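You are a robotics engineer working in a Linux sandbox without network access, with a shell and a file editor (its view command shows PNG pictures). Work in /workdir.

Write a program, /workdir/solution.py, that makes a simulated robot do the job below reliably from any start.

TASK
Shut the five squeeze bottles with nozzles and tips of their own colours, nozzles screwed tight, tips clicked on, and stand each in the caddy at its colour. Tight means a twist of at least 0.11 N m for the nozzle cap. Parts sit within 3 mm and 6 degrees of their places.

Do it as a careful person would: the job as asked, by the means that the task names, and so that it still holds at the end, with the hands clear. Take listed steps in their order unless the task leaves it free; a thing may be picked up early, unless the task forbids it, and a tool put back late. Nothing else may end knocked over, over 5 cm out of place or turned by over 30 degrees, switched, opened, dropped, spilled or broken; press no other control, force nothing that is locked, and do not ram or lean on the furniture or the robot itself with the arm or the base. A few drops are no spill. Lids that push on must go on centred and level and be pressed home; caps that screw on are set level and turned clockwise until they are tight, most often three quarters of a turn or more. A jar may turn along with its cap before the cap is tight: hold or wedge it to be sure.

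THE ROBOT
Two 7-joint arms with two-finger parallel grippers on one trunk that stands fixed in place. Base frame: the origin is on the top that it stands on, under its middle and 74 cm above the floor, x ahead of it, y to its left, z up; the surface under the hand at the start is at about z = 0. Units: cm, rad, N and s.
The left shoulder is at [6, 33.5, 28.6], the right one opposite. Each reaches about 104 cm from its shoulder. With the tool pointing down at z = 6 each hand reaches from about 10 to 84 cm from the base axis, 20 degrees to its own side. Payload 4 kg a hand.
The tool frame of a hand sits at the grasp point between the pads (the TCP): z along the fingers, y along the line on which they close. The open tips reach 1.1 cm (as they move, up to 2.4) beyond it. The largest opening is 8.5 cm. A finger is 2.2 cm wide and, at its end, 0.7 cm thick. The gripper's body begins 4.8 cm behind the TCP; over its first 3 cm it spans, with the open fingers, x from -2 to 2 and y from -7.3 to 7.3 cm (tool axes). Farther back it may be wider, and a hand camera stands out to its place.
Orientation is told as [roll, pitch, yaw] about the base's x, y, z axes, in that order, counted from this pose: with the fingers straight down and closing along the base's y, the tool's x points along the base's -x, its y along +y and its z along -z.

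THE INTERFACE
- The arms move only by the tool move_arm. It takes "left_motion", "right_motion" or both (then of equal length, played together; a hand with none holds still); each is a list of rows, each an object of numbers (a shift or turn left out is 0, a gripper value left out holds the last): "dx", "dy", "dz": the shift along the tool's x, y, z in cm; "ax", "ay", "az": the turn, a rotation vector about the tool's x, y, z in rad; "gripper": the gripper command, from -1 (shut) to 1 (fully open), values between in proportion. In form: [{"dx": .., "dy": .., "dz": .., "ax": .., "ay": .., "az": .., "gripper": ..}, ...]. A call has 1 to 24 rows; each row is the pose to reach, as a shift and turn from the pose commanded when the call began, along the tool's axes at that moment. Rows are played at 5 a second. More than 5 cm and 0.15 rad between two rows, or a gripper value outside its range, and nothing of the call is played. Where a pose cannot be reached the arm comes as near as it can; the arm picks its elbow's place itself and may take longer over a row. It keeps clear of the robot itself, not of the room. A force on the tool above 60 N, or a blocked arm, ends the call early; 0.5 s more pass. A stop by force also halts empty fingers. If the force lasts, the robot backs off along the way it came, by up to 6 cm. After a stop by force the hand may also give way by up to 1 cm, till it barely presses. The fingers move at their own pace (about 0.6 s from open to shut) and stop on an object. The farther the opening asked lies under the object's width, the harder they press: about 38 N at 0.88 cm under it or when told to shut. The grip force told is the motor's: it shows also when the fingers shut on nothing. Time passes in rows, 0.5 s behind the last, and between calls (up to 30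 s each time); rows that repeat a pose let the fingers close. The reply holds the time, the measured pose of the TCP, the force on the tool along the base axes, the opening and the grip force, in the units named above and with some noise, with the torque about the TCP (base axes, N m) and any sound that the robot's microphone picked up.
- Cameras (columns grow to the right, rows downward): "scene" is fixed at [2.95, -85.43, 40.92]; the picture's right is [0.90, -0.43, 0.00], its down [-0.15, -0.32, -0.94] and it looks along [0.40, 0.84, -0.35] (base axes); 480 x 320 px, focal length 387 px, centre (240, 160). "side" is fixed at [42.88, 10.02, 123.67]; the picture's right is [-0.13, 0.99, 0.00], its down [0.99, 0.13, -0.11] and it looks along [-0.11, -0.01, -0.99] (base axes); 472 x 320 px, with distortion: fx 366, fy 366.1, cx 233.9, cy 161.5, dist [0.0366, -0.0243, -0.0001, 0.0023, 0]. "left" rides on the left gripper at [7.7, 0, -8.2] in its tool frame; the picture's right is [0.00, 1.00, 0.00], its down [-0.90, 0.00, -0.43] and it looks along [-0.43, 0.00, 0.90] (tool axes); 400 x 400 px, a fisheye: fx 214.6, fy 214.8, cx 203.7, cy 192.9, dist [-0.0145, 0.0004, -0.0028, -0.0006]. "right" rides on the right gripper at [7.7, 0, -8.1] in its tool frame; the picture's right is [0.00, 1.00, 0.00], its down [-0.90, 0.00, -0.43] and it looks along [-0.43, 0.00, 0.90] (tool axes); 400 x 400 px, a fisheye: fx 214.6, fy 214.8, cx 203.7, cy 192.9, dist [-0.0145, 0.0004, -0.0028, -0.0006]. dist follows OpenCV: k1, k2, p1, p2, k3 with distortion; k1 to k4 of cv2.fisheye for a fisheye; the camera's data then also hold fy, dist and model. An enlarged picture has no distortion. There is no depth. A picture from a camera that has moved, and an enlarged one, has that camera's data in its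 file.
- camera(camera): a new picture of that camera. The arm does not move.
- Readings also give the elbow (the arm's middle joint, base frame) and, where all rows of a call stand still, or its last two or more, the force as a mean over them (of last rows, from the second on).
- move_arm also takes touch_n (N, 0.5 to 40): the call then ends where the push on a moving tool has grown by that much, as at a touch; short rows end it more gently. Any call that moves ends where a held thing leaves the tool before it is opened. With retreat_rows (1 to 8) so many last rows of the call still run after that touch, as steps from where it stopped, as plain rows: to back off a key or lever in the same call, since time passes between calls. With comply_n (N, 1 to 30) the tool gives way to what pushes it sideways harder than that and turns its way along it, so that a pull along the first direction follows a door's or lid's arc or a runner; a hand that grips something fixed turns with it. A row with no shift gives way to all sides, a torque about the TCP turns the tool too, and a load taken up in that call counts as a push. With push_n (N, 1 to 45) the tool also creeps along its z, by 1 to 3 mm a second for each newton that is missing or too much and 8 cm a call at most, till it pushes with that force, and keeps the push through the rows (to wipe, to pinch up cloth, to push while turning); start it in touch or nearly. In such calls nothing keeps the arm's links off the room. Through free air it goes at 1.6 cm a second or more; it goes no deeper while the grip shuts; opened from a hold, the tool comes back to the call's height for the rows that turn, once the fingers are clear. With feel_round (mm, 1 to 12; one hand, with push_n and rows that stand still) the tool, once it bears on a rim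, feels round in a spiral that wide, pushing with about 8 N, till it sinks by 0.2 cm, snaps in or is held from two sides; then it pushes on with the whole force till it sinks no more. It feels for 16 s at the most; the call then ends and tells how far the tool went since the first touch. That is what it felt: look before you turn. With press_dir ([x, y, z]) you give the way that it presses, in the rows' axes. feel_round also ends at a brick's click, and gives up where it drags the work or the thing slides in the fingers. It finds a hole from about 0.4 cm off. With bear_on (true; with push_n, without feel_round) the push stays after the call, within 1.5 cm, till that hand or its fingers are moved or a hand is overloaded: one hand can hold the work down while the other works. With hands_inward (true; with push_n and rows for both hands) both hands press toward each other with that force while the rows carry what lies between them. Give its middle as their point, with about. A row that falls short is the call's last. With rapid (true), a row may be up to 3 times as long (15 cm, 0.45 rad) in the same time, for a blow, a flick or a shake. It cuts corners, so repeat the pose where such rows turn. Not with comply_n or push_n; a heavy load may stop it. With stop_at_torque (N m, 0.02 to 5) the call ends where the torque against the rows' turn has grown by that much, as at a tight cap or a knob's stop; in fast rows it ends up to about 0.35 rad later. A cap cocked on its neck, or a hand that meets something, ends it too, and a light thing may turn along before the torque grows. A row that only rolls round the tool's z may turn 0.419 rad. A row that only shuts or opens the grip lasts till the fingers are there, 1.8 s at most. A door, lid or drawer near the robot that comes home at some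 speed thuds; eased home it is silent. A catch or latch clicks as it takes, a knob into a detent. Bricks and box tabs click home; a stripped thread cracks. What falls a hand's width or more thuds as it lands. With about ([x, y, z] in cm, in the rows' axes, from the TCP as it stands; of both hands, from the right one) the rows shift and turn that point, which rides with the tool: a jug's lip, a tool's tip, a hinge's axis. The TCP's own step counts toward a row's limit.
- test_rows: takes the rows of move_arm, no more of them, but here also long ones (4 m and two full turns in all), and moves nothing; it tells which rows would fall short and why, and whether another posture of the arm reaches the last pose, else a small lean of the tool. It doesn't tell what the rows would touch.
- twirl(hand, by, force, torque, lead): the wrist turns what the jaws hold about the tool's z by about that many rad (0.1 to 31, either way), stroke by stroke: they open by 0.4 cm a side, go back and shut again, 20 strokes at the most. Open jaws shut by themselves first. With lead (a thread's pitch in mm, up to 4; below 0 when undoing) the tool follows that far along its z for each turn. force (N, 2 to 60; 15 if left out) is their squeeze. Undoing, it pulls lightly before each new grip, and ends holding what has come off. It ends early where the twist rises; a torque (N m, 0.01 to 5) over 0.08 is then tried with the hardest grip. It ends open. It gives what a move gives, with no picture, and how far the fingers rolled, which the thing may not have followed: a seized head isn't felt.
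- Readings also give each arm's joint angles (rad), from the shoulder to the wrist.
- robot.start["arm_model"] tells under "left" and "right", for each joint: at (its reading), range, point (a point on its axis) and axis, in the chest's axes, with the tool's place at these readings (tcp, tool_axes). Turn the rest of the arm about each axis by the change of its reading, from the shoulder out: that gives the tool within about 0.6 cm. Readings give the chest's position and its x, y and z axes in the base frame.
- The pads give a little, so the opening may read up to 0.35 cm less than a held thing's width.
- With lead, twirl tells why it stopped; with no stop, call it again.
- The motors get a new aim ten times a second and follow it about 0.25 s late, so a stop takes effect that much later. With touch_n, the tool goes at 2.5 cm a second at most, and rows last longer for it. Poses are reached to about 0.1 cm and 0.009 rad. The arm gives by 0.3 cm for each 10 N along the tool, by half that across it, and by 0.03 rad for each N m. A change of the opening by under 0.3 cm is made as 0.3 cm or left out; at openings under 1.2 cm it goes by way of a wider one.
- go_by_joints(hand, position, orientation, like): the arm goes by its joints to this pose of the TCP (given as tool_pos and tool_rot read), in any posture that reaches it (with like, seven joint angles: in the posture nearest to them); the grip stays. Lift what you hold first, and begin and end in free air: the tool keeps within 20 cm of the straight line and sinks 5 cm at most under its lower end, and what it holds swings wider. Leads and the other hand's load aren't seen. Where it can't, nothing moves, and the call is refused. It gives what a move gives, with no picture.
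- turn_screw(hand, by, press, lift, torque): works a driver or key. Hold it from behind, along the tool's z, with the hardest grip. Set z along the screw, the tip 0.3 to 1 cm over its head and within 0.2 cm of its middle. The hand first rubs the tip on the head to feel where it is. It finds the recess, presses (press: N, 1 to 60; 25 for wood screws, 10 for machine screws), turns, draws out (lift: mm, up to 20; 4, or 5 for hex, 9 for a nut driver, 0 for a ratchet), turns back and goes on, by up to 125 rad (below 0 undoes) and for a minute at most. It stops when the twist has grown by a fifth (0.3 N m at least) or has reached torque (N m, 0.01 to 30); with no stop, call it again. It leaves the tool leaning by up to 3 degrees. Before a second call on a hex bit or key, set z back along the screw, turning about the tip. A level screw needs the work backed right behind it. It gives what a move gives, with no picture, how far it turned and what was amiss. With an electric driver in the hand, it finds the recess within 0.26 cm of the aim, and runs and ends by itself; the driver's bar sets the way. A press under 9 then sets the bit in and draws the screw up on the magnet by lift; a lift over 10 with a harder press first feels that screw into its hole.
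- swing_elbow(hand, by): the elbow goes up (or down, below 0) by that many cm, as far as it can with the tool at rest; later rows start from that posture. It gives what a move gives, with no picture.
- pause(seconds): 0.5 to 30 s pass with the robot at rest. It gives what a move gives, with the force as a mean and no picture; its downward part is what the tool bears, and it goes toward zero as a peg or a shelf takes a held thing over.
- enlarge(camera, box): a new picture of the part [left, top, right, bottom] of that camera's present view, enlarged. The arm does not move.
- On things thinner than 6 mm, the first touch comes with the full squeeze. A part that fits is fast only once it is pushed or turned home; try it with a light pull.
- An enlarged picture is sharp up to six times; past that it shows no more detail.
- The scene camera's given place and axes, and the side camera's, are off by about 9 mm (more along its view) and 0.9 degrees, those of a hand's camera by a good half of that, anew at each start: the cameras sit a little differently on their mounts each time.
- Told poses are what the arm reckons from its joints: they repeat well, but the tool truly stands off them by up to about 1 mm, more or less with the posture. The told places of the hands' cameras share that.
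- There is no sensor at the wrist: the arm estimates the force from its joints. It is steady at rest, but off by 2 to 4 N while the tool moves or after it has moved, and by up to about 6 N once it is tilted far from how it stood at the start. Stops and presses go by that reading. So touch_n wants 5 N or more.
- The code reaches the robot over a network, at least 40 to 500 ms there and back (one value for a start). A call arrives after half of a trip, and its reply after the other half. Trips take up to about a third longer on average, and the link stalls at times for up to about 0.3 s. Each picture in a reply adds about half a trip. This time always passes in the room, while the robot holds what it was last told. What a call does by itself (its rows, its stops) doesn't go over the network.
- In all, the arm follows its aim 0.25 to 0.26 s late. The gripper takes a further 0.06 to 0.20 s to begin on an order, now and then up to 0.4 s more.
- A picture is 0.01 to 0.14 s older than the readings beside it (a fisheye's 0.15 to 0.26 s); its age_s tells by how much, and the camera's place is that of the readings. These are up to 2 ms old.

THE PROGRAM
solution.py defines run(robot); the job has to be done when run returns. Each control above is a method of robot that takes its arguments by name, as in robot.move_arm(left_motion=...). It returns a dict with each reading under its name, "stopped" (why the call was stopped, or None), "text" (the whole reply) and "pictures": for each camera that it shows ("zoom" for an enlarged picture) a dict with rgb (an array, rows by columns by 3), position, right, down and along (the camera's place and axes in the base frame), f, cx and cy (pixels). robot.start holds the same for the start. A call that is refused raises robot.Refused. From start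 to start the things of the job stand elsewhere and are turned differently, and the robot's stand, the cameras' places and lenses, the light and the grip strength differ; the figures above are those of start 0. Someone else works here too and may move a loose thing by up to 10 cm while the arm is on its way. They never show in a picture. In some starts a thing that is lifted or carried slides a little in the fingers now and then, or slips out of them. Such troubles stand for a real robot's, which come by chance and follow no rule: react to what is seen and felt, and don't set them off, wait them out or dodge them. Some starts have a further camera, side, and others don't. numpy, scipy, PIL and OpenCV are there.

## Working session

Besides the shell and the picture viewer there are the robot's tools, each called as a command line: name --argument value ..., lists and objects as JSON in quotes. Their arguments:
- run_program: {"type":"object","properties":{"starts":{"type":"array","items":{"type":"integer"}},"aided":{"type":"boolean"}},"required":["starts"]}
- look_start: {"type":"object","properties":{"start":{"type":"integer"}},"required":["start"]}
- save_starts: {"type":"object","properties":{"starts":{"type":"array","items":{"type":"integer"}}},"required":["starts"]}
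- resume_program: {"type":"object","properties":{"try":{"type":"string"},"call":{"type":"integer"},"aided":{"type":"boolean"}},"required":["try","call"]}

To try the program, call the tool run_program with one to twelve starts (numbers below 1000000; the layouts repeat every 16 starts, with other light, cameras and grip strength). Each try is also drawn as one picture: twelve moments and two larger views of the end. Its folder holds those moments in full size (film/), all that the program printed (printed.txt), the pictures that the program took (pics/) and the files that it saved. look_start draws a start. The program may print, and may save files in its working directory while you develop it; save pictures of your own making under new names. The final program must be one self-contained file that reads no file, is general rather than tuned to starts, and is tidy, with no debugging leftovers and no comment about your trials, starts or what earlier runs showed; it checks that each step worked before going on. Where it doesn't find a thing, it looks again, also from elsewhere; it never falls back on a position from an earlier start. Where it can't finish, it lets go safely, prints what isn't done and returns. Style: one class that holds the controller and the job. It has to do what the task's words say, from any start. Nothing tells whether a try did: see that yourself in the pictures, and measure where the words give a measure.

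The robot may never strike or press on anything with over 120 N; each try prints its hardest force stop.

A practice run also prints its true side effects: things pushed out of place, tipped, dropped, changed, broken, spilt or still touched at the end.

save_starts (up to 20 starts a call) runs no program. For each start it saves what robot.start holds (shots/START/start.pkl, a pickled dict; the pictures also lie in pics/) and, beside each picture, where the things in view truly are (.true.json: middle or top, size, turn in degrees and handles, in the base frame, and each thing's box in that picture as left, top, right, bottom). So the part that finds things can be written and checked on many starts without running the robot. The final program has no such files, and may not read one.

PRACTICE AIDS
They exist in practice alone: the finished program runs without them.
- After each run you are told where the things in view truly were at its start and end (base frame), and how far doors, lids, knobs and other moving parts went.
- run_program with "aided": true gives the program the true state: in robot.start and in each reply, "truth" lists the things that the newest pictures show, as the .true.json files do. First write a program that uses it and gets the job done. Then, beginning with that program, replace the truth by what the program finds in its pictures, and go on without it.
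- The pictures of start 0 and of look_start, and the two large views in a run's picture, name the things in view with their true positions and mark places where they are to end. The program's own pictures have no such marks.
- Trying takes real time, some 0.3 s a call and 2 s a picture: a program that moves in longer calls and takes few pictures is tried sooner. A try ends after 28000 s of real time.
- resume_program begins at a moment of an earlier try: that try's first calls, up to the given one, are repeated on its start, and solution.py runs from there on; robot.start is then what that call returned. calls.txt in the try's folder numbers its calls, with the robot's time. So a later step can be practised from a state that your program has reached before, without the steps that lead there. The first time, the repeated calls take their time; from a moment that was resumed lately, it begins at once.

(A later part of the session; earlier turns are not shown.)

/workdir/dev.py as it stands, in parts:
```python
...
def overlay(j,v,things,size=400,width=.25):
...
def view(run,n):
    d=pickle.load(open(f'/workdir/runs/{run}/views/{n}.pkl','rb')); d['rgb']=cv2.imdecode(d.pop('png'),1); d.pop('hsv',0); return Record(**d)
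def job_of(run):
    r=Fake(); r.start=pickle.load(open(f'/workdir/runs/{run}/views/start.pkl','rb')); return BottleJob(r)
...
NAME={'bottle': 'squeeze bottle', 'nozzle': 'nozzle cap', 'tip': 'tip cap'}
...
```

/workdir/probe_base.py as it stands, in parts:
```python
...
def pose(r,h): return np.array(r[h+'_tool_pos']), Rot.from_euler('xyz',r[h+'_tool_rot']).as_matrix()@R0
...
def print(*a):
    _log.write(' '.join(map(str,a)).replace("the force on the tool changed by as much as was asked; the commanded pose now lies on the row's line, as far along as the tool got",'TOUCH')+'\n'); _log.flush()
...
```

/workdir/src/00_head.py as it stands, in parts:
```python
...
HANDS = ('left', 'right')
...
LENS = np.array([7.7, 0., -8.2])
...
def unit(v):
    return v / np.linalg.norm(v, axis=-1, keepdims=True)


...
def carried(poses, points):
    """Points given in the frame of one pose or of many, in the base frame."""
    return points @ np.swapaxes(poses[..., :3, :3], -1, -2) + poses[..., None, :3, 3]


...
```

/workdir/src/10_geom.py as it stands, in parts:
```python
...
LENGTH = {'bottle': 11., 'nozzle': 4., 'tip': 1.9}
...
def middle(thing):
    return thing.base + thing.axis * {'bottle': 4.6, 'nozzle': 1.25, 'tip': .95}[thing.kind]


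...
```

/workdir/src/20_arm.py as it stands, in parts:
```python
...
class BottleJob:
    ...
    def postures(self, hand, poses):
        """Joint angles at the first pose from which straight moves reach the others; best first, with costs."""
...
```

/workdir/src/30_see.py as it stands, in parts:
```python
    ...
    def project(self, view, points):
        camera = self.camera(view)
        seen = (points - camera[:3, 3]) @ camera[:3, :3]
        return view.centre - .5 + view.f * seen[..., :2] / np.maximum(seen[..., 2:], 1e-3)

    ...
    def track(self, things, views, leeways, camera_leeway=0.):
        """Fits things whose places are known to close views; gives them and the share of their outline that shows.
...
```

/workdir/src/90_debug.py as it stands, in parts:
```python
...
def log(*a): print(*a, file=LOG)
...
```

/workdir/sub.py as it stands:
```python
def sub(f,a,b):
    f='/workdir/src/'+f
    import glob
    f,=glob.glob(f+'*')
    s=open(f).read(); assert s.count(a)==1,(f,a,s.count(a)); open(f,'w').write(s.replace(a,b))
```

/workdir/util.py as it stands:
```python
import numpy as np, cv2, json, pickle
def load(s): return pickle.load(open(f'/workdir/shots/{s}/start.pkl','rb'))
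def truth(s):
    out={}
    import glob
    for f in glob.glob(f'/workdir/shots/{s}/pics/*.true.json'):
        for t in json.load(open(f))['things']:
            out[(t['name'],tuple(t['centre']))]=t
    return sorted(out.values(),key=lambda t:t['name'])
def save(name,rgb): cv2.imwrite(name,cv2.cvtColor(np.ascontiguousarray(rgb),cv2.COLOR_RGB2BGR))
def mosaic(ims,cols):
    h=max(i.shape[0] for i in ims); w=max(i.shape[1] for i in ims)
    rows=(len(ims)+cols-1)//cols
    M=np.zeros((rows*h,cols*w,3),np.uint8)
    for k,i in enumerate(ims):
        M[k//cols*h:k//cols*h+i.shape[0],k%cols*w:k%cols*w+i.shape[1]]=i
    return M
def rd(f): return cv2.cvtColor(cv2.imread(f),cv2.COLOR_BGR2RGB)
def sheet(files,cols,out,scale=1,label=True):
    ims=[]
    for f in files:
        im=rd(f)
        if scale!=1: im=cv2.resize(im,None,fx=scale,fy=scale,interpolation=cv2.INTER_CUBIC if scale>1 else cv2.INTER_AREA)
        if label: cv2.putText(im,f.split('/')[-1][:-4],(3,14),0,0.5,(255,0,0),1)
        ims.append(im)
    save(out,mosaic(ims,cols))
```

```bash
cd /workdir && cat src/50_job.py
```

```text
    # ------------------------------------------------------------------ work on the bottle in the left hand

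    def plan_beside_left(self, held, point, up, offsets, opening):
        """Poses of the right hand that put its load at the point, shifted by each offset, clear of the holding left hand."""
        holding = self.joints('left') if self.left_is_ready() else self.postures('left', [HOLD_POSE])[0][0]
        options = []
        for spin in np.arange(24) * np.pi / 12:
            pose = self.placing(held, point, up, spin)
            poses = [shifted(pose, offset * up) for offset in offsets]
            joints, costs = self.postures('right', poses)
            if len(joints) and self.hand_room(np.array(poses), opening).min() > 1:
                camera = unit((carried(pose, LENS[None])[0] - point) * [1, 1, 0])
                options.append((costs[0] + 1.5 * abs(camera @ HOLD_POSE[:3, 2]) ** 2, spin, poses))
        theirs = cKDTree(carried(self.forward('left', holding)[0], np.concatenate(hand_points(5.5))))
        for _, _, poses in sorted(options, key=lambda option: option[:2]):
            if theirs.query(carried(np.array(poses), np.concatenate(hand_points(opening))).reshape(-1, 3))[0].min() > .65:
                return poses
        return None

    def left_is_ready(self):
        return np.linalg.norm(self.error_to('left', HOLD_POSE)[0]) < 3

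    def present_bottle(self):
        if not self.left_is_ready():
            self.travel('left', [HOLD_POSE], together=True)

    def expected_bottle(self):
        return self.load('left') if self.left_is_ready() else moved(self.held['left'], HOLD_POSE)

    def look_with_both(self, point, radius):
        return [self.close_view(hand, point, radius) for hand in HANDS]

    def fit_to_both(self, things, views, leeways):
        """The things as the right hand is to find them."""
        fitted, share = self.track(things, views, leeways, camera_leeway=.12)
        if share < .35:
            raise Setback(f'the {things[0].colour} bottle does not look as it should')
        return fitted

    def look_at_work(self):
        """Looks at the bottle in the left hand; gives the part that the right hand holds over it, or else its topmost part.

        The pads keep the bottle's middle in place, but it may turn between them.
        """
        bottle, part = self.load('left'), self.held['right'] and self.load('right')
        mounted, leeways = bottle.mounted, [(.04, .2, .015), (.2, .2, .03)]
        views = self.look_with_both(bottle.base + 11.5 * bottle.axis, 6)
        if part:
            bottle, part = self.fit_to_both([bottle, part], views, leeways)
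        else:
            bottle, = self.fit_to_both([bottle], views, [(.04, .2, .04)])
            if mounted:
                bottle, part = self.fit_to_both(taken_apart(bottle), views, leeways)
        bottle.mounted = mounted
        self.take_hold('left', bottle)
        if mounted and not self.held['right']:
            height, aside = off_axis(part.base, bottle)
            if self.shown(part, views[:1]) < .52 or np.linalg.norm(aside) > .6 or abs(height - mounted[-1][1]) > 1.2:
                if mounted[-1] in (LOOSE_NOZZLE, LOOSE_TIP):
                    self.part_fell_off(self.held['left'], WORK_FOOT)
                raise Setback(f'the {part.colour} {part.kind} is not on the bottle')
        return part

    def hold_up(self, colour):
        """The right hand fetches the bottle and hands it to the left one."""
        def handover(hand, held):
            return -.75 > held.axis[2] and self.plan_beside_left(held, WORK_FOOT, UP, (0, 8), 5.6)

        key = 'bottle', colour
        if not (stands(self.things[key]) and self.pick(['right'], key, handover)):
            return self.rearrange(key)
        poses = self.plan_beside_left(self.held['right'], WORK_FOOT, UP, (0, 8), 5.6)
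        if not poses:
            raise Setback('the bottle cannot be handed over')
        self.travel('right', poses)
        self.travel('left', [backed(HOLD_POSE, 7), HOLD_POSE], together=True)
        self.grip('left', 7)
        for back in (4, 0):
            bottle = self.load('right')
            bottle, = self.fit_to_both([bottle], self.look_with_both(middle(bottle) + bottle.axis, 9), [(.1, .1, .015)])
            self.take_hold('right', bottle)
            if angle_between(bottle.axis, UP) > .05 or np.linalg.norm(bottle.base - WORK_FOOT) > .15:
                self.go('right', self.aligned('right', WORK_FOOT, UP), .1)
            self.go('left', backed(HOLD_POSE, back), .1)
        if not self.close_on('left', 2 * RADIUS['bottle']):
            raise Setback('the left hand did not get the bottle')
        self.take_hold('left', self.load('right'))
        self.held['right'], self.at_work = None, True
        self.grip('right', self.opening('right') + 1.5)
        self.go('right', backed(self.tool('right'), 8))
        self.look_at_work()

    def aligned(self, hand, point, up):
        """The nearest tool pose that has the load's base at the point and its axis along up."""
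        load = self.load(hand)
        rotation = turn_between(load.axis, up)
        return pose_of(point - rotation @ load.base, rotation) @ self.tool(hand)

    def mount(self, state, colour):
        """Sets a nozzle on the bottle's neck, or a tip on the nozzle's spout, and lets go."""
        kind, seat = state
        mouth = LENGTH['bottle'] if kind == 'nozzle' else TIGHT_NOZZLE[1] + LENGTH['nozzle']
        opening = 2 * RADIUS[kind] + 1.4

        def plan(held):
            bottle = self.expected_bottle()
            if held.axis[2] > .15 or abs(held.axis[1]) > .3:
                return None
            return self.plan_beside_left(held, bottle.base + seat * bottle.axis, bottle.axis, (11, mouth - seat + 1.5, 0), opening)

        if not self.pick(['right'], (kind, colour), lambda hand, held: plan(held)):
            return self.rearrange((kind, colour))
        poses = plan(self.held['right'])
        if not poses:
            raise Setback(f'the {kind} cannot be set on with this grasp')
        self.travel('right', poses, together=True)
        self.present_bottle()
        self.go('right', poses[1])
        for _ in range(3):
            self.line_up(mouth)
            bottle, self.snapped = self.load('left'), False
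            if self.feel('right', self.aligned('right', bottle.base + (seat - .25) * bottle.axis, bottle.axis), .1) < .62 * (mouth - seat):
                break
            self.go('right', shifted(self.tool('right'), 1.5 * bottle.axis))
        else:
            raise Setback(f'the {colour} {kind} does not go on')
        self.held['right'] = None
        self.held['left'].mounted.append(CLICKED_TIP if self.snapped and kind == 'tip' else state)
        self.grip('right', opening)
        self.go('right', shifted(self.tool('right'), 6 * bottle.axis))

    def line_up(self, mouth):
        """Brings the part in the right hand just over the mouth at that height on the bottle."""
        for _ in range(4):
            part = self.look_at_work()
            self.take_hold('right', part)
            bottle = self.load('left')
            along, aside = off_axis(part.base, bottle)
            if np.linalg.norm(aside) < .12 and along < mouth + 1 and angle_between(part.axis, bottle.axis) < .06:
                break
            self.go('right', self.aligned('right', bottle.base + (mouth + .55) * bottle.axis, bottle.axis), .06)

    def grasp_top(self, by_nozzle):
        """The right hand takes hold of the bottle in the left one from above, by its nozzle or by its body."""
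        def grasp(bottle, azimuth=0.):
            return self.from_top(thing_of('bottle', bottle.colour, bottle.base, bottle.axis,
                                          [TIGHT_NOZZLE] if by_nozzle else bottle.mounted), azimuth)

        bottle = self.expected_bottle()
        pose, width = grasp(bottle)
        poses = self.plan_beside_left(moved(bottle, np.linalg.inv(pose)), bottle.base, bottle.axis, (11, 6, 0), width + 1.8)
        if not poses:
            raise Setback('the right hand cannot reach the top of the bottle')
        self.travel('right', poses, together=True)
        self.present_bottle()
        self.grip('right', width + 1.8)
        self.go('right', poses[1])
        self.look_at_work()
        pose = grasp(self.load('left'), azimuth_of(self.tool('right')[:3, 0]))[0]
        self.go('right', backed(pose, 5), .08)
        if self.feel('right', pose, .4) > .3 or not self.close_on('right', width):
            raise Setback('the right hand did not get hold of the top of the bottle')

    def screw_on(self):
        """Turns the nozzle clockwise until it is tight, and checks that it has gone down the thread."""
        self.grasp_top(by_nozzle=True)
        room = self.joint_range['right'][6] * JOINT_SIGNS['right'][6] - self.joints('right')[6] * JOINT_SIGNS['right'][6]
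        stroke = float(np.clip(room.max() - .2, 0, 1.5))
        self.call('move_arm', right_motion=[{'az': stroke * k / 10} for k in (0, 0, 0, *range(1, 11))], push_n=8)
        for _ in range(3):
            stopped = self.call('twirl', hand='right', by=16, lead=3, torque=TIGHTENING_TORQUE)['stopped']
            if stopped:
                break
        self.grip('right', 2 * RADIUS['nozzle'] + 1.8)
        self.go('right', backed(self.tool('right'), 6))
        self.look_at_work()
        if 'torque' in str(stopped):
            self.held['left'].mounted = [TIGHT_NOZZLE]
            nozzle, bottle = self.look_at_work(), self.load('left')
            if off_axis(nozzle.base, bottle)[0] < TIGHT_NOZZLE[1] + .2 and angle_between(nozzle.axis, bottle.axis) < .08:
                return
            self.held['left'].mounted = [LOOSE_NOZZLE]
        raise Setback('the nozzle is not tight yet')

    def set_aside(self):
        """The right hand takes the bottle from the left one and stands it on the table."""
        self.grasp_top(by_nozzle=TIGHT_NOZZLE in self.held['left'].mounted)
        self.take_hold('right', self.load('left'))
        self.held['left'], self.at_work = None, False
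        self.grip('left', 7)
        self.go('left', backed(self.tool('left'), 7))
        self.put_down('right')

    # ------------------------------------------------------------------ work on the table

    def press_tip(self, colour):
        """Presses the tip with the shut fingers, harder step by step, until it clicks."""
        key = 'bottle', colour
        grasp = stands(self.things[key]) and self.approach(HANDS, key, lambda hand, held: held.axis[2] < -.99)
        if not grasp:
            return self.rearrange(key)
        hand, bottle = grasp.hand, self.things[key]
        if LOOSE_TIP not in bottle.mounted:
            return None
        contact = pose_of(bottle.base + (LOOSE_TIP[1] + LENGTH['tip'] + finger_reach(0)) * UP, grasp.pose[:3, :3])
        self.go(hand, backed(contact, 2), .08)
        self.grip(hand, 0)
        self.snapped = False
        self.feel(hand, backed(contact, -.7), .12)
        present = self.error_to(hand, contact)[0][2] > -.5
        for force in (14, 22, 30, 38, 45):
            if present and not self.snapped:
                self.call('move_arm', **{f'{hand}_motion': [{}] * 7}, push_n=force)
        self.go(hand, backed(contact, 3))
        if not present:
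            self.part_fell_off(bottle, bottle.base)
        if not self.snapped:
            raise Setback(f'the {colour} tip did not click')
        bottle.mounted[-1] = CLICKED_TIP

    def plan_standing(self, hand, held, colour):
        """Poses that take the held bottle from over the caddy down into its hole; None if there are none."""
        floor = self.seat(colour)
        options = []
        for spin in np.arange(24) * np.pi / 12:
            pose = self.placing(held, floor, UP, spin)
            poses = [shifted(pose, rise * UP) for rise in (17, 10, 4, 0)] + [backed(pose, 9)]
            room = [self.hand_room(np.array(poses + [backed(pose, 4)]), opening).min() > 0 for opening in (4.4, 5.2)]
            for reach in self.postures(hand, poses)[1][:room[0]]:
                camera = unit((carried(pose, LENS[None])[0] - floor) * [1, 1, 0]) @ self.caddy.pose[:3, 1]
                options.append((reach + abs(camera + .75) + (not room[1]), spin, poses))
        return min(options, key=lambda option: option[:2])[2] if options else None

    def seat(self, colour):
        return self.hole(self.caddy.pose, self.caddy.slots[colour]) - (CADDY_SIZE[2] - CADDY_FLOOR) * UP

    def in_caddy(self, colour):
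        key = 'bottle', colour
        if key in self.lost or key not in self.things:
            return False
        bottle = self.things[key]
        return CLICKED_TIP in bottle.mounted and bottle.axis[2] > .99 and np.linalg.norm(bottle.base - self.seat(colour)) < .8

    def sight_hole(self, hand, colour):
        """Sets the caddy's place right by the rim of this colour's hole; tells whether that hole is there."""
        hole = self.hole(self.caddy.pose, self.caddy.slots[colour])
        view = self.close_view(hand, hole, 7.5)
        origins, rays = self.rays(view, self.project(view, hole + HOLE_RADIUS * CIRCLE))
        bottles = [self.load(hand)] + [thing for key, thing in self.things.items() if key[0] == 'bottle' and key not in self.lost]
        ring = CIRCLE[np.min([ray_distance(origins, rays, b.base, b.axis, painted_pieces(b)) for b in bottles], 0) > .3]
        if len(ring) < 14:
            return False
        centre = hole
        for span, width in ((1.2, .25), (.2, .08)):
            centres = centre + np.array(list(itertools.product(*[np.linspace(-span, span, 21)] * 2, [0])))
            contrast = self.rim_contrast([view], centres, width, ring)
            centre = centres[np.argmax(contrast)]
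        label = centre - LABEL_TO_HOLE * self.caddy.pose[:3, 1] + np.outer(np.linspace(-1.5, 1.5, 9), self.caddy.pose[:3, 0])
        if contrast.max() < .15 or self.coverage(view, colour, label) < .3:
            return False
        self.caddy.pose = shifted(self.caddy.pose, centre - hole)
        return True

    def stand_in_caddy(self, colour):
        key = 'bottle', colour
        hand = stands(self.things[key]) and self.pick(HANDS, key, lambda hand, held: self.plan_standing(hand, held, colour))
        if not hand:
            return self.rearrange(key)
        poses = self.plan_standing(hand, self.held[hand], colour)
        if not poses:
            raise Setback('the hole cannot be reached with this grasp')
        self.travel(hand, poses)
        for rise in (11, 4):
            if not self.sight_hole(hand, colour):
                self.caddy_in_doubt = True
                raise Setback(f'the {colour} hole is not where it was')
            self.check_load(hand)
            self.go(hand, self.aligned(hand, self.seat(colour) + rise * UP, UP), .06)
        target = self.aligned(hand, self.seat(colour) - .3 * UP, UP)
        if self.feel(hand, target, .2) > .6:
            self.call('move_arm', **{f'{hand}_motion': [{}] * 6}, push_n=12, feel_round=4, press_dir=(-self.tool(hand)[2, :3]).tolist())
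        if self.load(hand).base[2] > CADDY_FLOOR + .4:
            self.go(hand, shifted(self.tool(hand), 8 * UP))
            raise Setback(f'the {colour} bottle does not go into its hole')
        self.release(hand, 9)

    def check_caddy(self):
        """Looks at the caddy afresh, and at what stands in it."""
        views = self.look_around(self.caddy.pose[:3, 3] + CADDY_SIZE[2] * UP, 25, 44)
        if self.caddy_in_doubt:
            try:
                self.caddy = self.find_caddy(views)
            except Setback:
                self.caddy = self.find_caddy(views + self.survey())
            self.caddy_in_doubt = False
        self.update(views)

    # ------------------------------------------------------------------ the job

    def advance(self, colour):
        """Takes the next step for this colour."""
        key = 'bottle', colour
        if self.at_work:
            mounted = self.held['left'].mounted
            if self.giving_up or len(mounted) == 2:
                self.set_aside()
            elif mounted == [LOOSE_NOZZLE]:
                self.screw_on()
            else:
                self.mount(LOOSE_TIP if mounted else LOOSE_NOZZLE, colour)
        elif key in self.lost:
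            self.search(key)
        elif CLICKED_TIP in self.things[key].mounted:
            self.stand_in_caddy(colour)
        elif LOOSE_TIP in self.things[key].mounted:
            self.press_tip(colour)
        else:
            self.hold_up(colour)

    def among_things(self, hand):
        """Whether the fingers are down by the table or by the other hand's load."""
        tcp, other = self.tool(hand)[:3, 3], OTHER[hand]
        return tcp[2] < 19 or bool(self.held[other] and np.linalg.norm(surface(self.load(other), 1.) - tcp, axis=1).min() < 5)

    def recover(self):
        """Backs the empty hands off, and puts down all but the bottle that is held for work."""
        for hand in HANDS:
            if not self.held[hand] and self.among_things(hand):
                self.grip(hand, min(self.opening(hand) + 1.2, FULL_OPENING))
                self.move(hand, backed(self.tool(hand), 7))
        for hand in ('right', 'left'):
            if self.held[hand] and not (hand == 'left' and self.at_work):
                self.put_down(hand)
        if self.caddy_in_doubt:
            self.check_caddy()

    def finish(self, colour):
        """Works on one colour until it is done, or too much has gone wrong with it."""
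        self.giving_up, setbacks, troubled = False, 0, False
        for _ in range(45):
            try:
                if troubled:
                    self.recover()
                    troubled = False
                if self.in_caddy(colour) or (self.giving_up and not self.at_work):
                    return
                self.advance(colour)
            except Setback as setback:
                print(f'{colour}: {setback}')
                setbacks, troubled = setbacks + 1, True
                self.giving_up |= setbacks > 7 or isinstance(setback, OutOfReach)

    def run(self):
        try:
            self.first_look()
            for _ in range(3):
                for colour in self.order():
                    self.finish(colour)
                self.check_caddy()
                if not self.order():
                    break
                self.update(self.survey())
            for hand in HANDS:
                self.make_way(hand)
        except Setback as setback:
            print(f'stopped: {setback}')
        undone = self.order() if self.caddy else list(COLOURS)
        print('not done: ' + ', '.join(undone) if undone else 'all five bottles are shut and stand in the caddy')

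    def order(self):
        """The colours still to do; standing bottles and those near the middle come first, as they are in the way."""
        def priority(colour):
            bottle = self.things.get(('bottle', colour))
            if not bottle or ('bottle', colour) in self.lost:
                return np.inf
            return np.linalg.norm(bottle.base - WORK_FOOT) + 40 * (not stands(bottle))
        return sorted((colour for colour in COLOURS if not self.in_caddy(colour)), key=priority)


def run(robot):
    BottleJob(robot).run()
```

```bash
cd /workdir && cat src/90_debug.py mk.sh m_one.py dev.py t25.py t24.py lg.sh; ls
```

```text
# ---- development only
import pickle, time, traceback, os
np.set_printoptions(precision=2, suppress=True, linewidth=220)
LOG = open('log.txt', 'w', buffering=1)
def log(*a): print(*a, file=LOG)
MAX_SETBACKS = 12
STATE = Record(quiet=False, setbacks=0, calls=0, truth={}, views=0, depth=0)
def show(t):
    return f'{t.kind[0]}:{t.colour} {t.base} {t.axis} {[h for _, h in t.mounted] or ""}' if t else 'None'
def truth_error(t):
    name = {'bottle': 'squeeze bottle', 'nozzle': 'nozzle cap', 'tip': 'tip cap'}[t.kind]
    c = t.base + t.axis * LENGTH[t.kind] / 2
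    tt = [u for u in STATE.truth if u['name'] == name]
    if not tt: return ''
    u = min(tt, key=lambda u: np.linalg.norm(c - u['centre']))
    return f' err {c - u["centre"]} tilt {u["tilt"]}'
def brief(v):
    if isinstance(v, Record) and hasattr(v, 'kind'): return show(v) + truth_error(v)
    if isinstance(v, Record) and hasattr(v, 'rgb'): return f'v{getattr(v, "number", "")}'
    if isinstance(v, Record): return '{' + ' '.join(f'{k}={brief(x)}' for k, x in vars(v).items() if k not in ('poses', 'origins', 'rays', 'pixel', 'from_left')) + '}'
    if isinstance(v, np.ndarray) and v.shape == (4, 4): return f'<{v[:3, 3]} x{v[:3, 0]} z{v[:3, 2]}>'
    if isinstance(v, np.ndarray) and v.size > 12: return 'array'
    if isinstance(v, (list, tuple)): return '[' + ', '.join(brief(x) for x in v) + ']'
    if isinstance(v, (float, np.floating)): return f'{v:.2f}'
    if callable(v): return ''
    return str(v)
def wrap(name, args=True, result=True):
    f = getattr(BottleJob, name)
    def g(self, *a, **k):
        head = f'{self.reading["clock"]:.0f}s #{STATE.calls} ' + ' ' * STATE.depth + name
        if args: log(head, brief(a)[1:-1][:args if args > 1 else 200])
        STATE.depth += 1
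        try: r = f(self, *a, **k)
        finally: STATE.depth -= 1
        if result and r is not None or result == 2: log(head, '->', brief(r))
        return r
    setattr(BottleJob, name, g)
for n in 'first_look survey search rearrange put_down hold_up mount screw_on set_aside press_tip stand_in_caddy check_caddy recover finish make_way release'.split(): wrap(n, 60, False)
for n in 'choose_grasp examine fit_to_both feel close_on sight_hole find_caddy'.split(): wrap(n, False, 2)
wrap('travel', 80, False)
_call = BottleJob.call
def call(self, control, **k):
    STATE.calls += 1
    try: r = _call(self, control, **k)
    except Setback as e:
        log(f'#{STATE.calls} !!', e); raise
    if r.get('truth'): STATE.truth = r['truth']
    if r.get('heard') or control == 'twirl' or 'push_n' in k or (r.get('stopped') and 'touch_n' not in k):
        log(f'{r["clock"]:.0f}s #{STATE.calls} ** {control}', k.get('push_n', ''), r.get('heard'), r.get('stopped'), r.get('fingers rolled', ''), r['right_tool_pos'], r['right_force'], r['right_moment'])
    return r
BottleJob.call = call
os.makedirs('views', exist_ok=True)
def keep(name):
    f = getattr(BottleJob, name)
    def g(self, *a):
        v = f(self, *a); STATE.views += 1; v.number = STATE.views
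        d = {k: x for k, x in vars(v).items() if k not in ('rgb', 'masks')}
        d['png'] = cv2.imencode('.png', v.rgb)[1]; d['truth'] = STATE.truth; d['lens'] = self.lens_error
        d['held'] = {h: self.held[h] and self.load(h) for h in HANDS}; d['things'] = self.things; d['caddy'] = self.caddy
        pickle.dump(d, open(f'views/{v.number}.pkl', 'wb'))
        return v
    setattr(BottleJob, name, g)
keep('wide_view'); keep('close_view')
_fit = BottleJob.track
def fit(self, things, *a, **k):
    r = _fit(self, things, *a, **k)
    if not STATE.quiet: log(f'      fit v{STATE.views} share {r[1]:.2f}', *[f'{t.kind[0]} moved {middle(t) - middle(o)} {np.degrees(angle_between(t.axis, o.axis)):.1f}deg' for t, o in zip(r[0], things)])
    return r
BottleJob.track = fit
_examine = BottleJob.examine
def examine(self, *a):
    STATE.quiet = True
    try: return _examine(self, *a)
    finally: STATE.quiet = False
BottleJob.examine = examine
_update = BottleJob.update
def update(self, views):
    before = {k: t for k, t in self.things.items() if k not in self.lost}
    _update(self, views)
    for k, t in self.things.items():
        if k in self.lost: log('    lost', k)
        elif before.get(k) is not t: log('    found', show(t))
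BottleJob.update = update
_advance = BottleJob.advance
def advance(self, colour):
    pickle.dump({k: v for k, v in vars(self).items() if k not in ('robot', 'heights', 'swollen', 'reading')}, open(f'views/state{STATE.calls}.pkl', 'wb'))
    try: _advance(self, colour)
    except Setback as e:
        log('!! SETBACK', e); STATE.setbacks += 1
        if STATE.setbacks > MAX_SETBACKS: raise RuntimeError('too many setbacks')
        raise
BottleJob.advance = advance
def run(robot):
    job = BottleJob(robot)
    pickle.dump(robot.start, open('views/start.pkl', 'wb'))
    t = time.process_time()
    try: MAIN(job)
    except Exception as e: log(traceback.format_exc()); print('EXC', repr(e))
    print(f'clock {job.reading["clock"]:.0f} calls {STATE.calls} cpu {time.process_time() - t:.0f}')
MAIN = BottleJob.run
#!/bin/bash
# usage: mk.sh [extra file]  -> development build
cd /workdir; cat src/[0-9]*.py $1 > solution.py; python -m py_compile solution.py
MAX_SETBACKS = 1
def MAIN(job):
    job.first_look()
    job.finish(job.order()[0])
import glob,pickle,time,sys
from util import save,mosaic
exec(''.join(open(f).read() for f in sorted(glob.glob('/workdir/src/[0-8]*.py'))))
np.set_printoptions(precision=2,suppress=True,linewidth=220)
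class Fake:
    Refused=KeyError
def data(f):
    D=pickle.load(open(f,'rb')); r=Fake(); r.start=D['start']; j=BottleJob(r)
    return j,[Record(**v) for v in D['wide']],[(t,[Record(**v) for v in vs]) for t,vs in D['close']],D['truth']
FILES=sorted(glob.glob('/workdir/runs/01[56]_*/data.pkl'))
def overlay(j,v,things,size=400,width=.25):
    im=v.rgb.copy(); k=size/len(im); im=cv2.resize(im,(size,size),interpolation=cv2.INTER_AREA if k<1 else cv2.INTER_CUBIC)
    if not hasattr(v,'hands'): v.hands=[]
    def dots(P,c):
        for p in ((j.project(v,P)+.5)*k).astype(int):
            if (p>=0).all() and (p<size).all(): im[p[1],p[0]]=c
    for col in {t.colour for t in things}:
        th=[t for t in things if t.colour==col]
        L,n=j.edges(v,th,width); dots(L[:,:3]+10*L[:,3:6],(0,255,0)); dots(j.silhouette(v,th)[0],(255,0,0))
    return im
import util
def view(run,n):
    d=pickle.load(open(f'/workdir/runs/{run}/views/{n}.pkl','rb')); d['rgb']=cv2.imdecode(d.pop('png'),1); d.pop('hsv',0); return Record(**d)
def job_of(run):
    r=Fake(); r.start=pickle.load(open(f'/workdir/runs/{run}/views/start.pkl','rb')); return BottleJob(r)
def look(run,cached=True):
    import os
    j=job_of(run); V=[view(run,n) for n in range(1,15)]; j.survey=lambda: V
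    f=f'/workdir/runs/{run}/cal.pkl'
    if cached and os.path.exists(f):
        j.lens_error,P=pickle.load(open(f,'rb')); j.calibrate=lambda v: P
    else:
        P=j.calibrate(V); pickle.dump((j.lens_error,P),open(f,'wb')); j.calibrate=lambda v: P
    j.first_look(); return j,V
def ortho(j,W):
    O=np.array([np.stack([j.from_above(v,v.rgb[...,k].astype('f4'),.9) for k in range(3)],-1) for v in W]); O[O.max(-1)<60]=np.nan
    with warnings.catch_warnings():
        warnings.simplefilter('ignore'); O=np.nan_to_num(np.nanmedian(O,0)).astype('u1')
    for lv,col in ((.5,(255,0,0)),(1.45,(0,0,255))):
        cv2.drawContours(O,cv2.findContours(np.uint8(j.furniture>lv),cv2.RETR_LIST,cv2.CHAIN_APPROX_NONE)[0],-1,col,1)
    return O[130:540,130:930]
NAME={'bottle': 'squeeze bottle', 'nozzle': 'nozzle cap', 'tip': 'tip cap'}
def state(run,n):
    j=job_of(run); vars(j).update(pickle.load(open(f'/workdir/runs/{run}/views/state{n}.pkl','rb'))); j.redraw(); return j
from dev import *
run=sys.argv[1]; j=job_of(run); ims=[]
_fit=j.fit
for n in map(int,sys.argv[2:]):
  V=[view(run,k) for k in (n,n+1)]; j.lens_error=V[0].lens
  th=[V[0].held['left'],V[0].held['right']]
  f,sh=j.track(th,V,[(.04,.2,.015),(.2,.2,.03)],.12)
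  print(V[1].hands[1][0][:3,3],[ (u['name'][:3],u['centre']) for u in V[1].truth if np.linalg.norm(np.subtract(u['centre'],[31,-10,30]))<8], f[1].base+.95*f[1].axis, f[0].base+11.65*f[0].axis)
  for v in V:
    c=j.project(v,(f[1].base-.5*UP)[None])[0]; c=np.clip(c,100,300).astype(int)-100
    im=cv2.resize(v.rgb[c[1]:c[1]+200,c[0]:c[0]+200],(400,400),interpolation=cv2.INTER_CUBIC)
    L,_=j.edges(v,f,.25)
    for P,col in ((L[:,:3]+10*L[:,3:6],(0,255,0)),(j.silhouette(v,f)[0],(255,0,0))):
        for p in ((j.project(v,P)+.5-c)*2).astype(int): cv2.circle(im,tuple(map(int,p)),1,col,-1)
    ims.append(im)
save('v/a.png',mosaic(ims,4))
from dev import *
import dev,re
E=[]
for run in ('021_start5','021_start8','021_start0','021_start2'):
  j=job_of(run); L=open(f'runs/{run}/log.txt').read()
  pairs=[tuple(map(int,m)) for m in re.findall(r'look_with_both.*\[v(\d+), v(\d+)\]\]',L)]
  held=None
  for ns in pairs:
    V=[view(run,n) for n in ns]; j.lens_error=V[0].lens
    if not V[0].held['left']: continue
    tools=dict(zip(HANDS,[h[0] for h in V[1].hands])); j.tool=lambda h:tools[h]; j.look_with_both=lambda *a:V
    if held is None: held=moved(pointed(V[0].held['left'],UP),np.linalg.inv(tools['left']))
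    held.mounted=[TIGHT_NOZZLE if m[1]==9.7 else m for m in V[0].held['left'].mounted]
    j.held={'left':held,'right':V[0].held['right'] and moved(V[0].held['right'],np.linalg.inv(tools['right']))}
    t0=time.time()
    try: p=j.look_at_work()
    except Setback as e: print(ns,e); continue
    b=j.load('left'); ex=j.held['right']; held=j.held['left']
    tr=lambda t: min([u for u in V[1].truth if u['name']==NAME[t.kind]],key=lambda u:np.linalg.norm(u['centre']-middle(t)))
    tb=tr(b); tn=tr(Record(kind='nozzle',base=b.base+10*UP,axis=UP))
    ta=unit(np.subtract(tn['centre'],tb['centre'])) if b.mounted else UP
    e1=p.base+LENGTH[p.kind]/2*p.axis-tr(p)['centre']
    top=(b.base+11.65*b.axis-tn['centre']) if b.mounted and (ex or len(b.mounted)>1) else b.base+11*b.axis-tb['centre']-5.5*ta
    E.append([bool(ex),np.hypot(*(e1-top)[:2]),np.hypot(*(b.axis[:2]-ta[:2])),np.hypot(*e1[:2])])
    if not ex: print(run[-1],ns,tb['tilt'],'tilt',b.axis[:2]-ta[:2],p.kind[0],e1,'rel',e1-top,'h %.2f'%off_axis(p.base,b)[0],'ang %.2f'%angle_between(p.axis,b.axis),'%.1fs'%(time.time()-t0))
E=np.array(E); np.set_printoptions(precision=3)
for k in (1,0): print(k,'mean',E[E[:,0]==k,1:].mean(0),'max',E[E[:,0]==k,1:].max(0))
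#!/bin/bash
# lg.sh RUN [from-pattern] [max lines]
sed -n "/${2:-finish}/,\$p" runs/$1/log.txt | grep -vE '   travel |make_way|  found' | sed -E 's/ +/ /g; s/\[ /[/g' | cut -c1-${4:-260} | head -${3:-80}
__pycache__
dev.py
g1.py
k1.py
last.sh
lg.sh
m_look.py
m_one.py
mk.sh
o1
o2
pics
probe2.py
probe_base.py
runs
shots
solution.py
src
start0
sub.py
sv.py
t1.py
t10.py
t11.py
t12.py
t13.py
t14.py
t15.py
t16.py
t17.py
t18.py
t19.py
t2.py
t20.py
t21.py
t22.py
t23.py
t24.py
t25.py
t26.py
t27.py
t3.py
t4.py
t5.py
t6.py
t7.py
t8.py
t9.py
util.py
v
zs.py
```

```bash
cd /workdir && export OMP_NUM_THREADS=1 OPENBLAS_NUM_THREADS=1 && python - <<'E'
from sub import sub
sub('50', """            for reach in self.postures(hand, poses)[1][:room[0]]:
                camera = unit((carried(pose, LENS[None])[0] - floor) * [1, 1, 0]) @ self.caddy.pose[:3, 1]
                options.append((reach + abs(camera + .75) + (not room[1]), spin, poses))
""", """            costs = self.postures(hand, poses)[1]
            if room[0] and len(costs):
                camera = unit((carried(pose, LENS[None])[0] - floor) * [1, 1, 0]) @ self.caddy.pose[:3, 1]
                options.append((costs[0] + abs(camera + .75) + (not room[1]), spin, poses))
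""")
sub('40', "np.radians(tilt)), .55, LENGTH['tip'])", "np.radians(tilt)), .47, LENGTH['tip'])")
E
python t25.py 022_start5 46 48 50 62; ./lg.sh 022_start5 'mount.*tip' 60 200
```

```text
[ 32.51 -11.43  35.35] [('squ', [31.1, -10.0, 25.4]), ('noz', [31.1, -9.9, 31.6]), ('tip', [31.2, -9.9, 35.1])] [30.99 -9.67 34.95] [31.08 -9.82 31.49]
[ 32.62 -11.55  35.37] [('squ', [31.1, -10.0, 25.4]), ('noz', [31.1, -9.9, 31.6]), ('tip', [31.3, -10.1, 35.1])] [31.21 -9.82 34.99] [31.07 -9.8  31.48]
[ 32.43 -11.47  35.36] [('squ', [31.1, -10.0, 25.4]), ('noz', [31.1, -9.9, 31.6]), ('tip', [31.1, -10.0, 35.1])] [30.94 -9.72 34.95] [31.09 -9.8  31.47]
[ 32.51 -11.39  35.03] [('squ', [31.1, -9.9, 25.0]), ('noz', [31.1, -9.9, 31.2]), ('tip', [31.2, -9.9, 34.8])] [31.12 -9.66 34.72] [31.07 -9.71 31.16]
347s #197 mount [tip, 12.55], teal
347s #197 choose_grasp -> None
347s #197 rearrange [tip, teal]
347s #197 choose_grasp -> {hand=right pose=<[19.66 -34.39 3.57] x[-0.05 0.71 0.71] z[-0.05 0.71 -0.71]> width=1.30 cost=3.31 opening=2.40}
366s #204 examine -> t:teal [19.41 -34.6 1.55] [-0.07 1. 0. ] err [0.04 0.05 0.05] tilt 90
369s #207 examine -> t:teal [19.4 -34.56 1.55] [-0.07 1. 0. ] err [0.03 0.09 0.05] tilt 90
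369s #207 choose_grasp -> {hand=right pose=<[19.39 -34.33 3.57] x[-0.05 0.71 0.71] z[-0.05 0.71 -0.71]> width=1.30 cost=2.20 opening=2.90}
372s #209 feel -> 0.07
375s #210 close_on -> True
 fit v39 share 0.85 t moved [0.1 -0.03 0. ] 0.7deg
379s #214 put_down right, False
 fit v40 share 0.86 t moved [0.08 0.01 0. ] 0.5deg
388s #220 feel -> 0.06
390s #221 feel -> 0.10
392s #222 release right, 9
395s #224 mount [tip, 12.55], teal
395s #224 choose_grasp -> {hand=right pose=<[35.97 -13.89 2.6 ] x[-0.38 0.93 0. ] z[0. -0. -1.]> width=1.30 cost=0.48 opening=2.90}
405s #230 examine -> t:teal [36.43 -14.97 0.65] [-0.37 0.93 0. ] err [-0.03 0.01 0.05] tilt 90
408s #233 examine -> t:teal [36.44 -14.97 0.65] [-0.37 0.93 0. ] err [-0.02 0.01 0.05] tilt 90
408s #233 choose_grasp -> {hand=right pose=<[36.02 -13.92 2.6 ] x[-0.37 0.93 0. ] z[0. -0. -1.]> width=1.30 cost=0.12 opening=2.90}
409s #234 feel -> 0.07
413s #235 close_on -> True
 fit v43 share 0.89 t moved [-0.04 0.3 0.23] 6.5deg
 fit v45 share 0.68 b moved [-0.05 0.14 0.14] 1.1deg t moved [-0.31 0.42 -0.37] 4.9deg
434s #249 fit_to_both -> [b:teal [31.01 -9.99 19.86] [0.01 0.01 1. ] [9.65] err [-0.06 0.09 -0.04] tilt 1, t:teal [30.51 -9.18 34.45] [0.06 -0.02 1. ] err [-0.12 0.2 -0.1 ] tilt 5]
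 fit v47 share 0.67 b moved [-0. -0. -0.02] 0.1deg t moved [-0.08 0.05 -0.07] 0.2deg
439s #255 fit_to_both -> [b:teal [31.01 -9.99 19.84] [0.01 0.01 1. ] [9.65] err [-0.06 0.09 -0.06] tilt 1, t:teal [30.98 -9.68 34.01] [0.01 0.01 1. ] err [-0.21 0.23 -0.14] tilt 1]
 fit v49 share 0.67 b moved [-0. 0.01 0.01] 0.1deg t moved [0.1 -0.03 0.05] 0.2deg
445s #262 fit_to_both -> [b:teal [31.02 -9.98 19.84] [0. 0.02 1. ] [9.65] err [-0.06 0.1 -0.06] tilt 1, t:teal [31.22 -9.86 34.06] [0.01 0.02 1. ] err [-0.08 0.26 -0.09] tilt 1]
 fit v51 share 0.71 b moved [0.01 0.01 -0.02] 0.1deg t moved [-0.09 0.05 -0.05] 0.1deg
450s #267 fit_to_both -> [b:teal [31.02 -9.97 19.83] [0.01 0.01 1. ] [9.65] err [-0.05 0.11 -0.07] tilt 1, t:teal [30.93 -9.73 34. ] [0.01 0.02 1. ] err [-0.17 0.29 -0.15] tilt 1]
452s #268 feel -> 1.09
 fit v53 share 0.65 b moved [-0. 0.01 0.05] 0.2deg t moved [0.06 -0.04 0.06] 0.2deg
458s #274 fit_to_both -> [b:teal [31.03 -9.95 19.69] [0. 0.02 1. ] [9.65] err [-0.06 0.14 -0.01] tilt 1, t:teal [31.2 -9.76 34.79] [-0. 0.01 1. ] err [-0.1 0.25 -0.16] tilt 1]
 fit v55 share 0.65 b moved [0.01 0.01 -0.03] 0.2deg t moved [-0.1 0.13 -0.04] 0.1deg
466s #282 fit_to_both -> [b:teal [31.04 -9.93 19.66] [0. 0.01 1. ] [9.65] err [-0.05 0.15 -0.04] tilt 1, t:teal [30.99 -9.65 33.8 ] [0. 0.02 1. ] err [-0.2 0.27 -0.15] tilt 1]
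 fit v57 share 0.67 b moved [-0.01 0.01 0.02] 0.1deg t moved [0.11 -0.04 0.07] 0.1deg
472s #290 fit_to_both -> [b:teal [31.03 -9.93 19.68] [0. 0.02 1. ] [9.65] err [-0.06 0.16 -0.02] tilt 1, t:teal [31.19 -9.73 33.93] [0. 0.01 1. ] err [-0.11 0.18 -0.12] tilt 1]
 fit v59 share 0.68 b moved [0.01 0.01 -0.03] 0.2deg t moved [-0.13 0.09 -0.07] 0.2deg
478s #296 fit_to_both -> [b:teal [31.03 -9.91 19.65] [0. 0.01 1. ] [9.65] err [-0.05 0.16 -0.05] tilt 1, t:teal [30.95 -9.62 33.83] [0.01 0.02 1. ] err [-0.14 0.3 -0.22] tilt 1]
482s #300 feel -> 1.14
 fit v61 share 0.67 b moved [0. 0.01 0.02] 0.1deg t moved [0.09 -0.09 0.02] 0.3deg
489s #306 fit_to_both -> [b:teal [31.04 -9.87 19.52] [0. 0.01 1. ] [9.65] err [-0.05 0.1 0.02] tilt 1, t:teal [31.21 -9.79 34.55] [-0.01 0.02 1. ] err [-0.09 0.23 -0.1 ] tilt 1]
 fit v63 share 0.69 b moved [-0. 0.01 0.02] 0.0deg t moved [-0. -0.01 0.04] 0.1deg
496s #314 fit_to_both -> [b:teal [31.03 -9.86 19.53] [0. 0.01 1. ] [9.65] err [-0.05 0.11 0.03] tilt 1, t:teal [31.12 -9.7 33.78] [0.01 0.01 1. ] err [-0.07 0.21 -0.07] tilt 1]
496s #314 feel -> 0.10
504s #317 set_aside 
 fit v65 share 0.77 b moved [0.01 -0.02 0.02] 0.5deg
515s #326 fit_to_both -> [b:teal [31.03 -9.85 19.57] [0.01 0.01 1. ] [9.65, 12.55] err [-0.03 0.08 0.07] tilt 1]
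 fit v65 share 0.82 b moved [0.01 -0.01 0.01] 0.2deg t moved [0.01 -0.02 -0.03] 0.1deg
515s #326 fit_to_both -> [b:teal [31.03 -9.88 19.58] [0.01 0.01 1. ] [9.65] err [-0.02 0.07 0.08] tilt 1, t:teal [31.13 -9.8 32.09] [0.01 0.01 1. ] err [0.03 0.1 -0.06] tilt 1]
517s #327 feel -> 0.07
520s #328 close_on -> True
524s #331 put_down right
 fit v66 share 0.72 b moved [0.05 -0.08 0.04] 1.6deg
534s #338 feel -> 0.32
537s #339 feel -> 2.30
538s #340 release right, 9
541s #342 press_tip teal
541s #342 choose_grasp -> {hand=right pose=<[26.99 5.08 12.37] x[-0.97 -0.26 0. ] z[-0.01 0.01 -1. ]> width=2.80 cost=0.07 opening=4.40}
```

View /workdir/v/a.png

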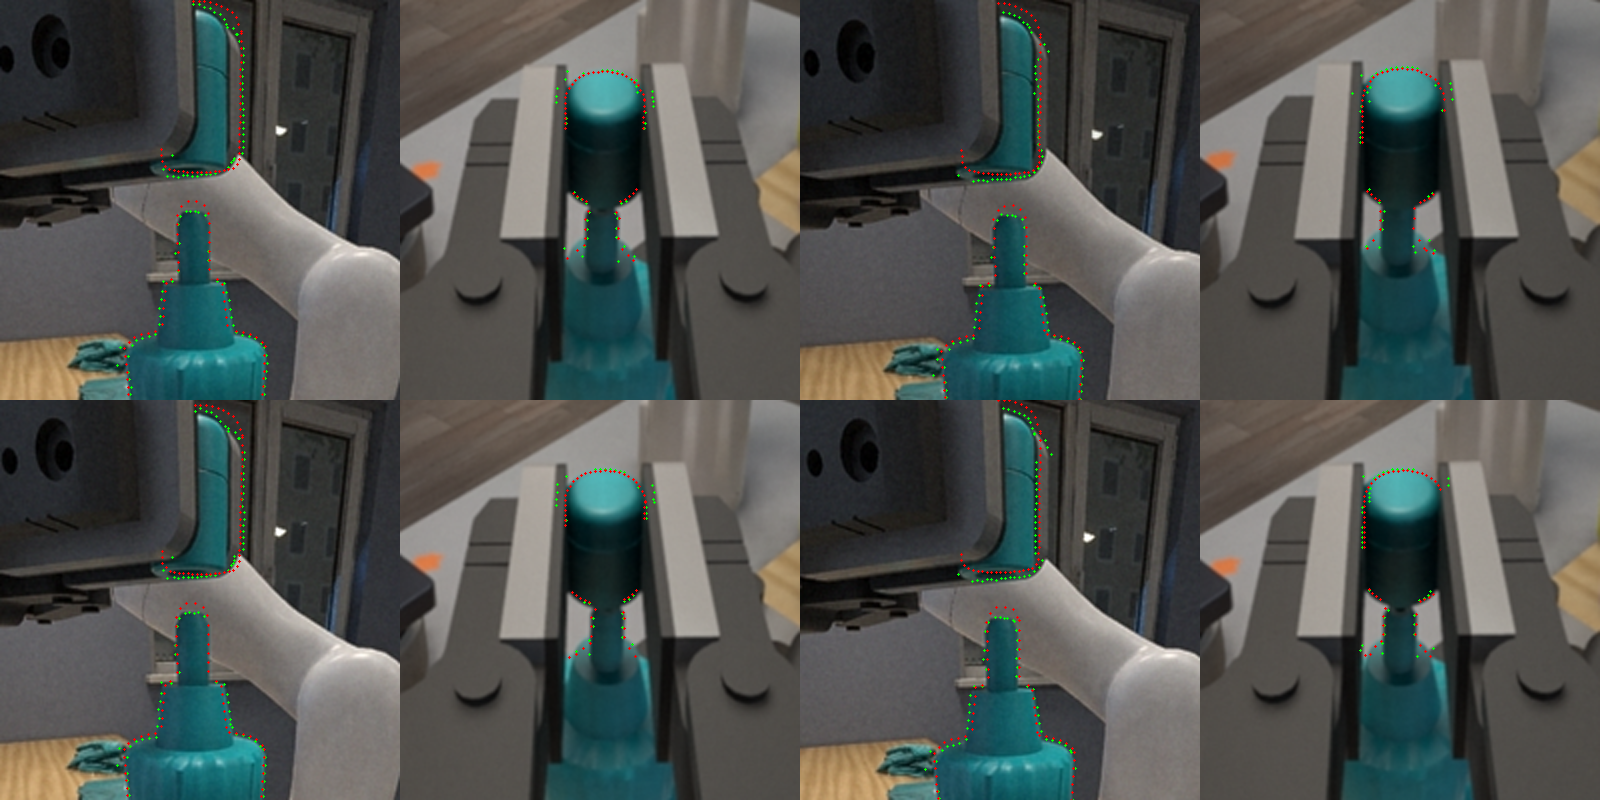

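```bash
cd /workdir && export OMP_NUM_THREADS=1 OPENBLAS_NUM_THREADS=1 && cat > t28.py <<'E'
from dev import *
run='022_start5'; j=job_of(run)
v=view(run,46); j.lens_error=v.lens
t=v.held['right']
c=j.project(v,middle(t)[None])[0].astype(int)
im=cv2.GaussianBlur(v.rgb.astype('f4'),(0,0),1)
hue=np.radians(180)
def pr(P):
    paint=P@np.cos(hue-np.arange(3)*2*np.pi/3)
    for p,q in zip(P,paint): print(p.astype(int),'%.0f %.2f'%(q,q/(p.max()+15)),end=' | ')
    print()
print(c, np.linalg.norm(middle(t)-j.camera(v)[:3,3])/v.f)
pr(im[c[1],c[0]+6:c[0]+28])
print()
pr(im[c[1]+22:c[1]+42,c[0]+6])
E
python t28.py
```

```text
[186 143] 0.04184456258144522
[34 85 90] 53 0.50 | [35 88 92] 55 0.51 | [35 90 94] 58 0.52 | [33 92 96] 61 0.55 | [30 92 97] 65 0.57 | [27 93 97] 67 0.60 | [26 94 98] 69 0.61 | [28 95 99] 70 0.61 | [ 31  97 100] 68 0.58 | [34 94 97] 61 0.55 | [35 82 84] 48 0.49 | [34 64 64] 30 0.38 | [44 58 56] 13 0.18 | [64 69 66] 3 0.03 | [79 79 75] -2 -0.02 | [83 81 78] -4 -0.04 | [82 80 77] -4 -0.04 | [75 73 71] -3 -0.03 | [63 62 61] -1 -0.02 | [54 54 53] -0 -0.00 | [51 52 50] 0 0.00 | [48 50 47] -0 -0.00 | 

[29 86 90] 59 0.56 | [29 86 90] 59 0.56 | [28 86 90] 60 0.57 | [27 85 90] 60 0.57 | [27 86 91] 61 0.57 | [28 87 91] 61 0.57 | [28 87 91] 61 0.57 | [27 87 91] 62 0.58 | [27 87 91] 62 0.58 | [28 88 92] 62 0.58 | [28 88 92] 62 0.58 | [28 88 91] 62 0.58 | [28 86 90] 60 0.57 | [27 81 85] 57 0.56 | [24 73 76] 50 0.55 | [27 68 69] 42 0.49 | [37 70 70] 33 0.39 | [44 72 71] 27 0.31 | [42 67 65] 24 0.29 | [38 63 61] 24 0.31 | 
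```

```bash
cd /workdir && export OMP_NUM_THREADS=1 OPENBLAS_NUM_THREADS=1 && cat > t29.py <<'E'
# all single-hand check_load views of small parts
from dev import *
import re
S=[]
for run in sorted(glob.glob('runs/02[2]_*')):
  run=run[5:]; L=open(f'runs/{run}/log.txt').read()
  for n in re.findall(r'fit v(\d+) share \S+ [tn] moved',L):
    S.append((run,int(n)))
ims=[]
for run,n in S:
  j=job_of(run); v=view(run,n); j.lens_error=v.lens; t=v.held[v.hand]
  tr=min([u for u in v.truth if u['name']==NAME[t.kind]],key=lambda u:np.linalg.norm(u['centre']-middle(t)))
  (f,),sh=j.track([t],[v],[(.1,.15,.03)])
  R=v.hands[HANDS.index(v.hand)][0][:3,:3]
  e=lambda t:(t.base+LENGTH[t.kind]/2*t.axis-tr['centre'])@R
  print(run,n,t.kind,'prior',e(t),'fit',e(f),'tilt %.0f %.0f %d'%(np.degrees(np.arccos(t.axis[2])),np.degrees(np.arccos(f.axis[2])),tr['tilt']),'%.2f'%sh)
  ims.append(overlay(j,v,[f]))
save('v/a.png',mosaic(ims[:12],4))
E
python t29.py
```

```text
022_start0 26 nozzle prior [-0.05  0.04 -0.01] fit [-0.05 -0.03 -0.01] tilt 90 90 90 0.81
022_start2 26 nozzle prior [0.07 0.03 0.02] fit [0.08 0.09 0.04] tilt 90 90 90 0.68
022_start2 39 tip prior [ 0.04 -0.03  0.03] fit [ 0.06  0.1  -0.01] tilt 90 92 90 0.81
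022_start5 26 nozzle prior [-0.03 -0.    0.  ] fit [-0.02  0.01  0.03] tilt 90 90 90 0.76
022_start5 39 tip prior [ 0.1  -0.    0.04] fit [0.08 0.07 0.02] tilt 90 89 90 0.85
022_start5 40 tip prior [ 0.01 -0.04  0.05] fit [0.01 0.02 0.04] tilt 90 90 91 0.86
022_start5 43 tip prior [ 0.07 -0.09  0.05] fit [ 0.35 -0.01 -0.22] tilt 90 97 90 0.89
022_start8 26 nozzle prior [ 0.05 -0.02 -0.03] fit [ 0.01  0.01 -0.04] tilt 90 90 90 0.80
022_start8 39 tip prior [-0.02  0.05  0.06] fit [-0.    0.03  0.03] tilt 90 89 90 0.76
```

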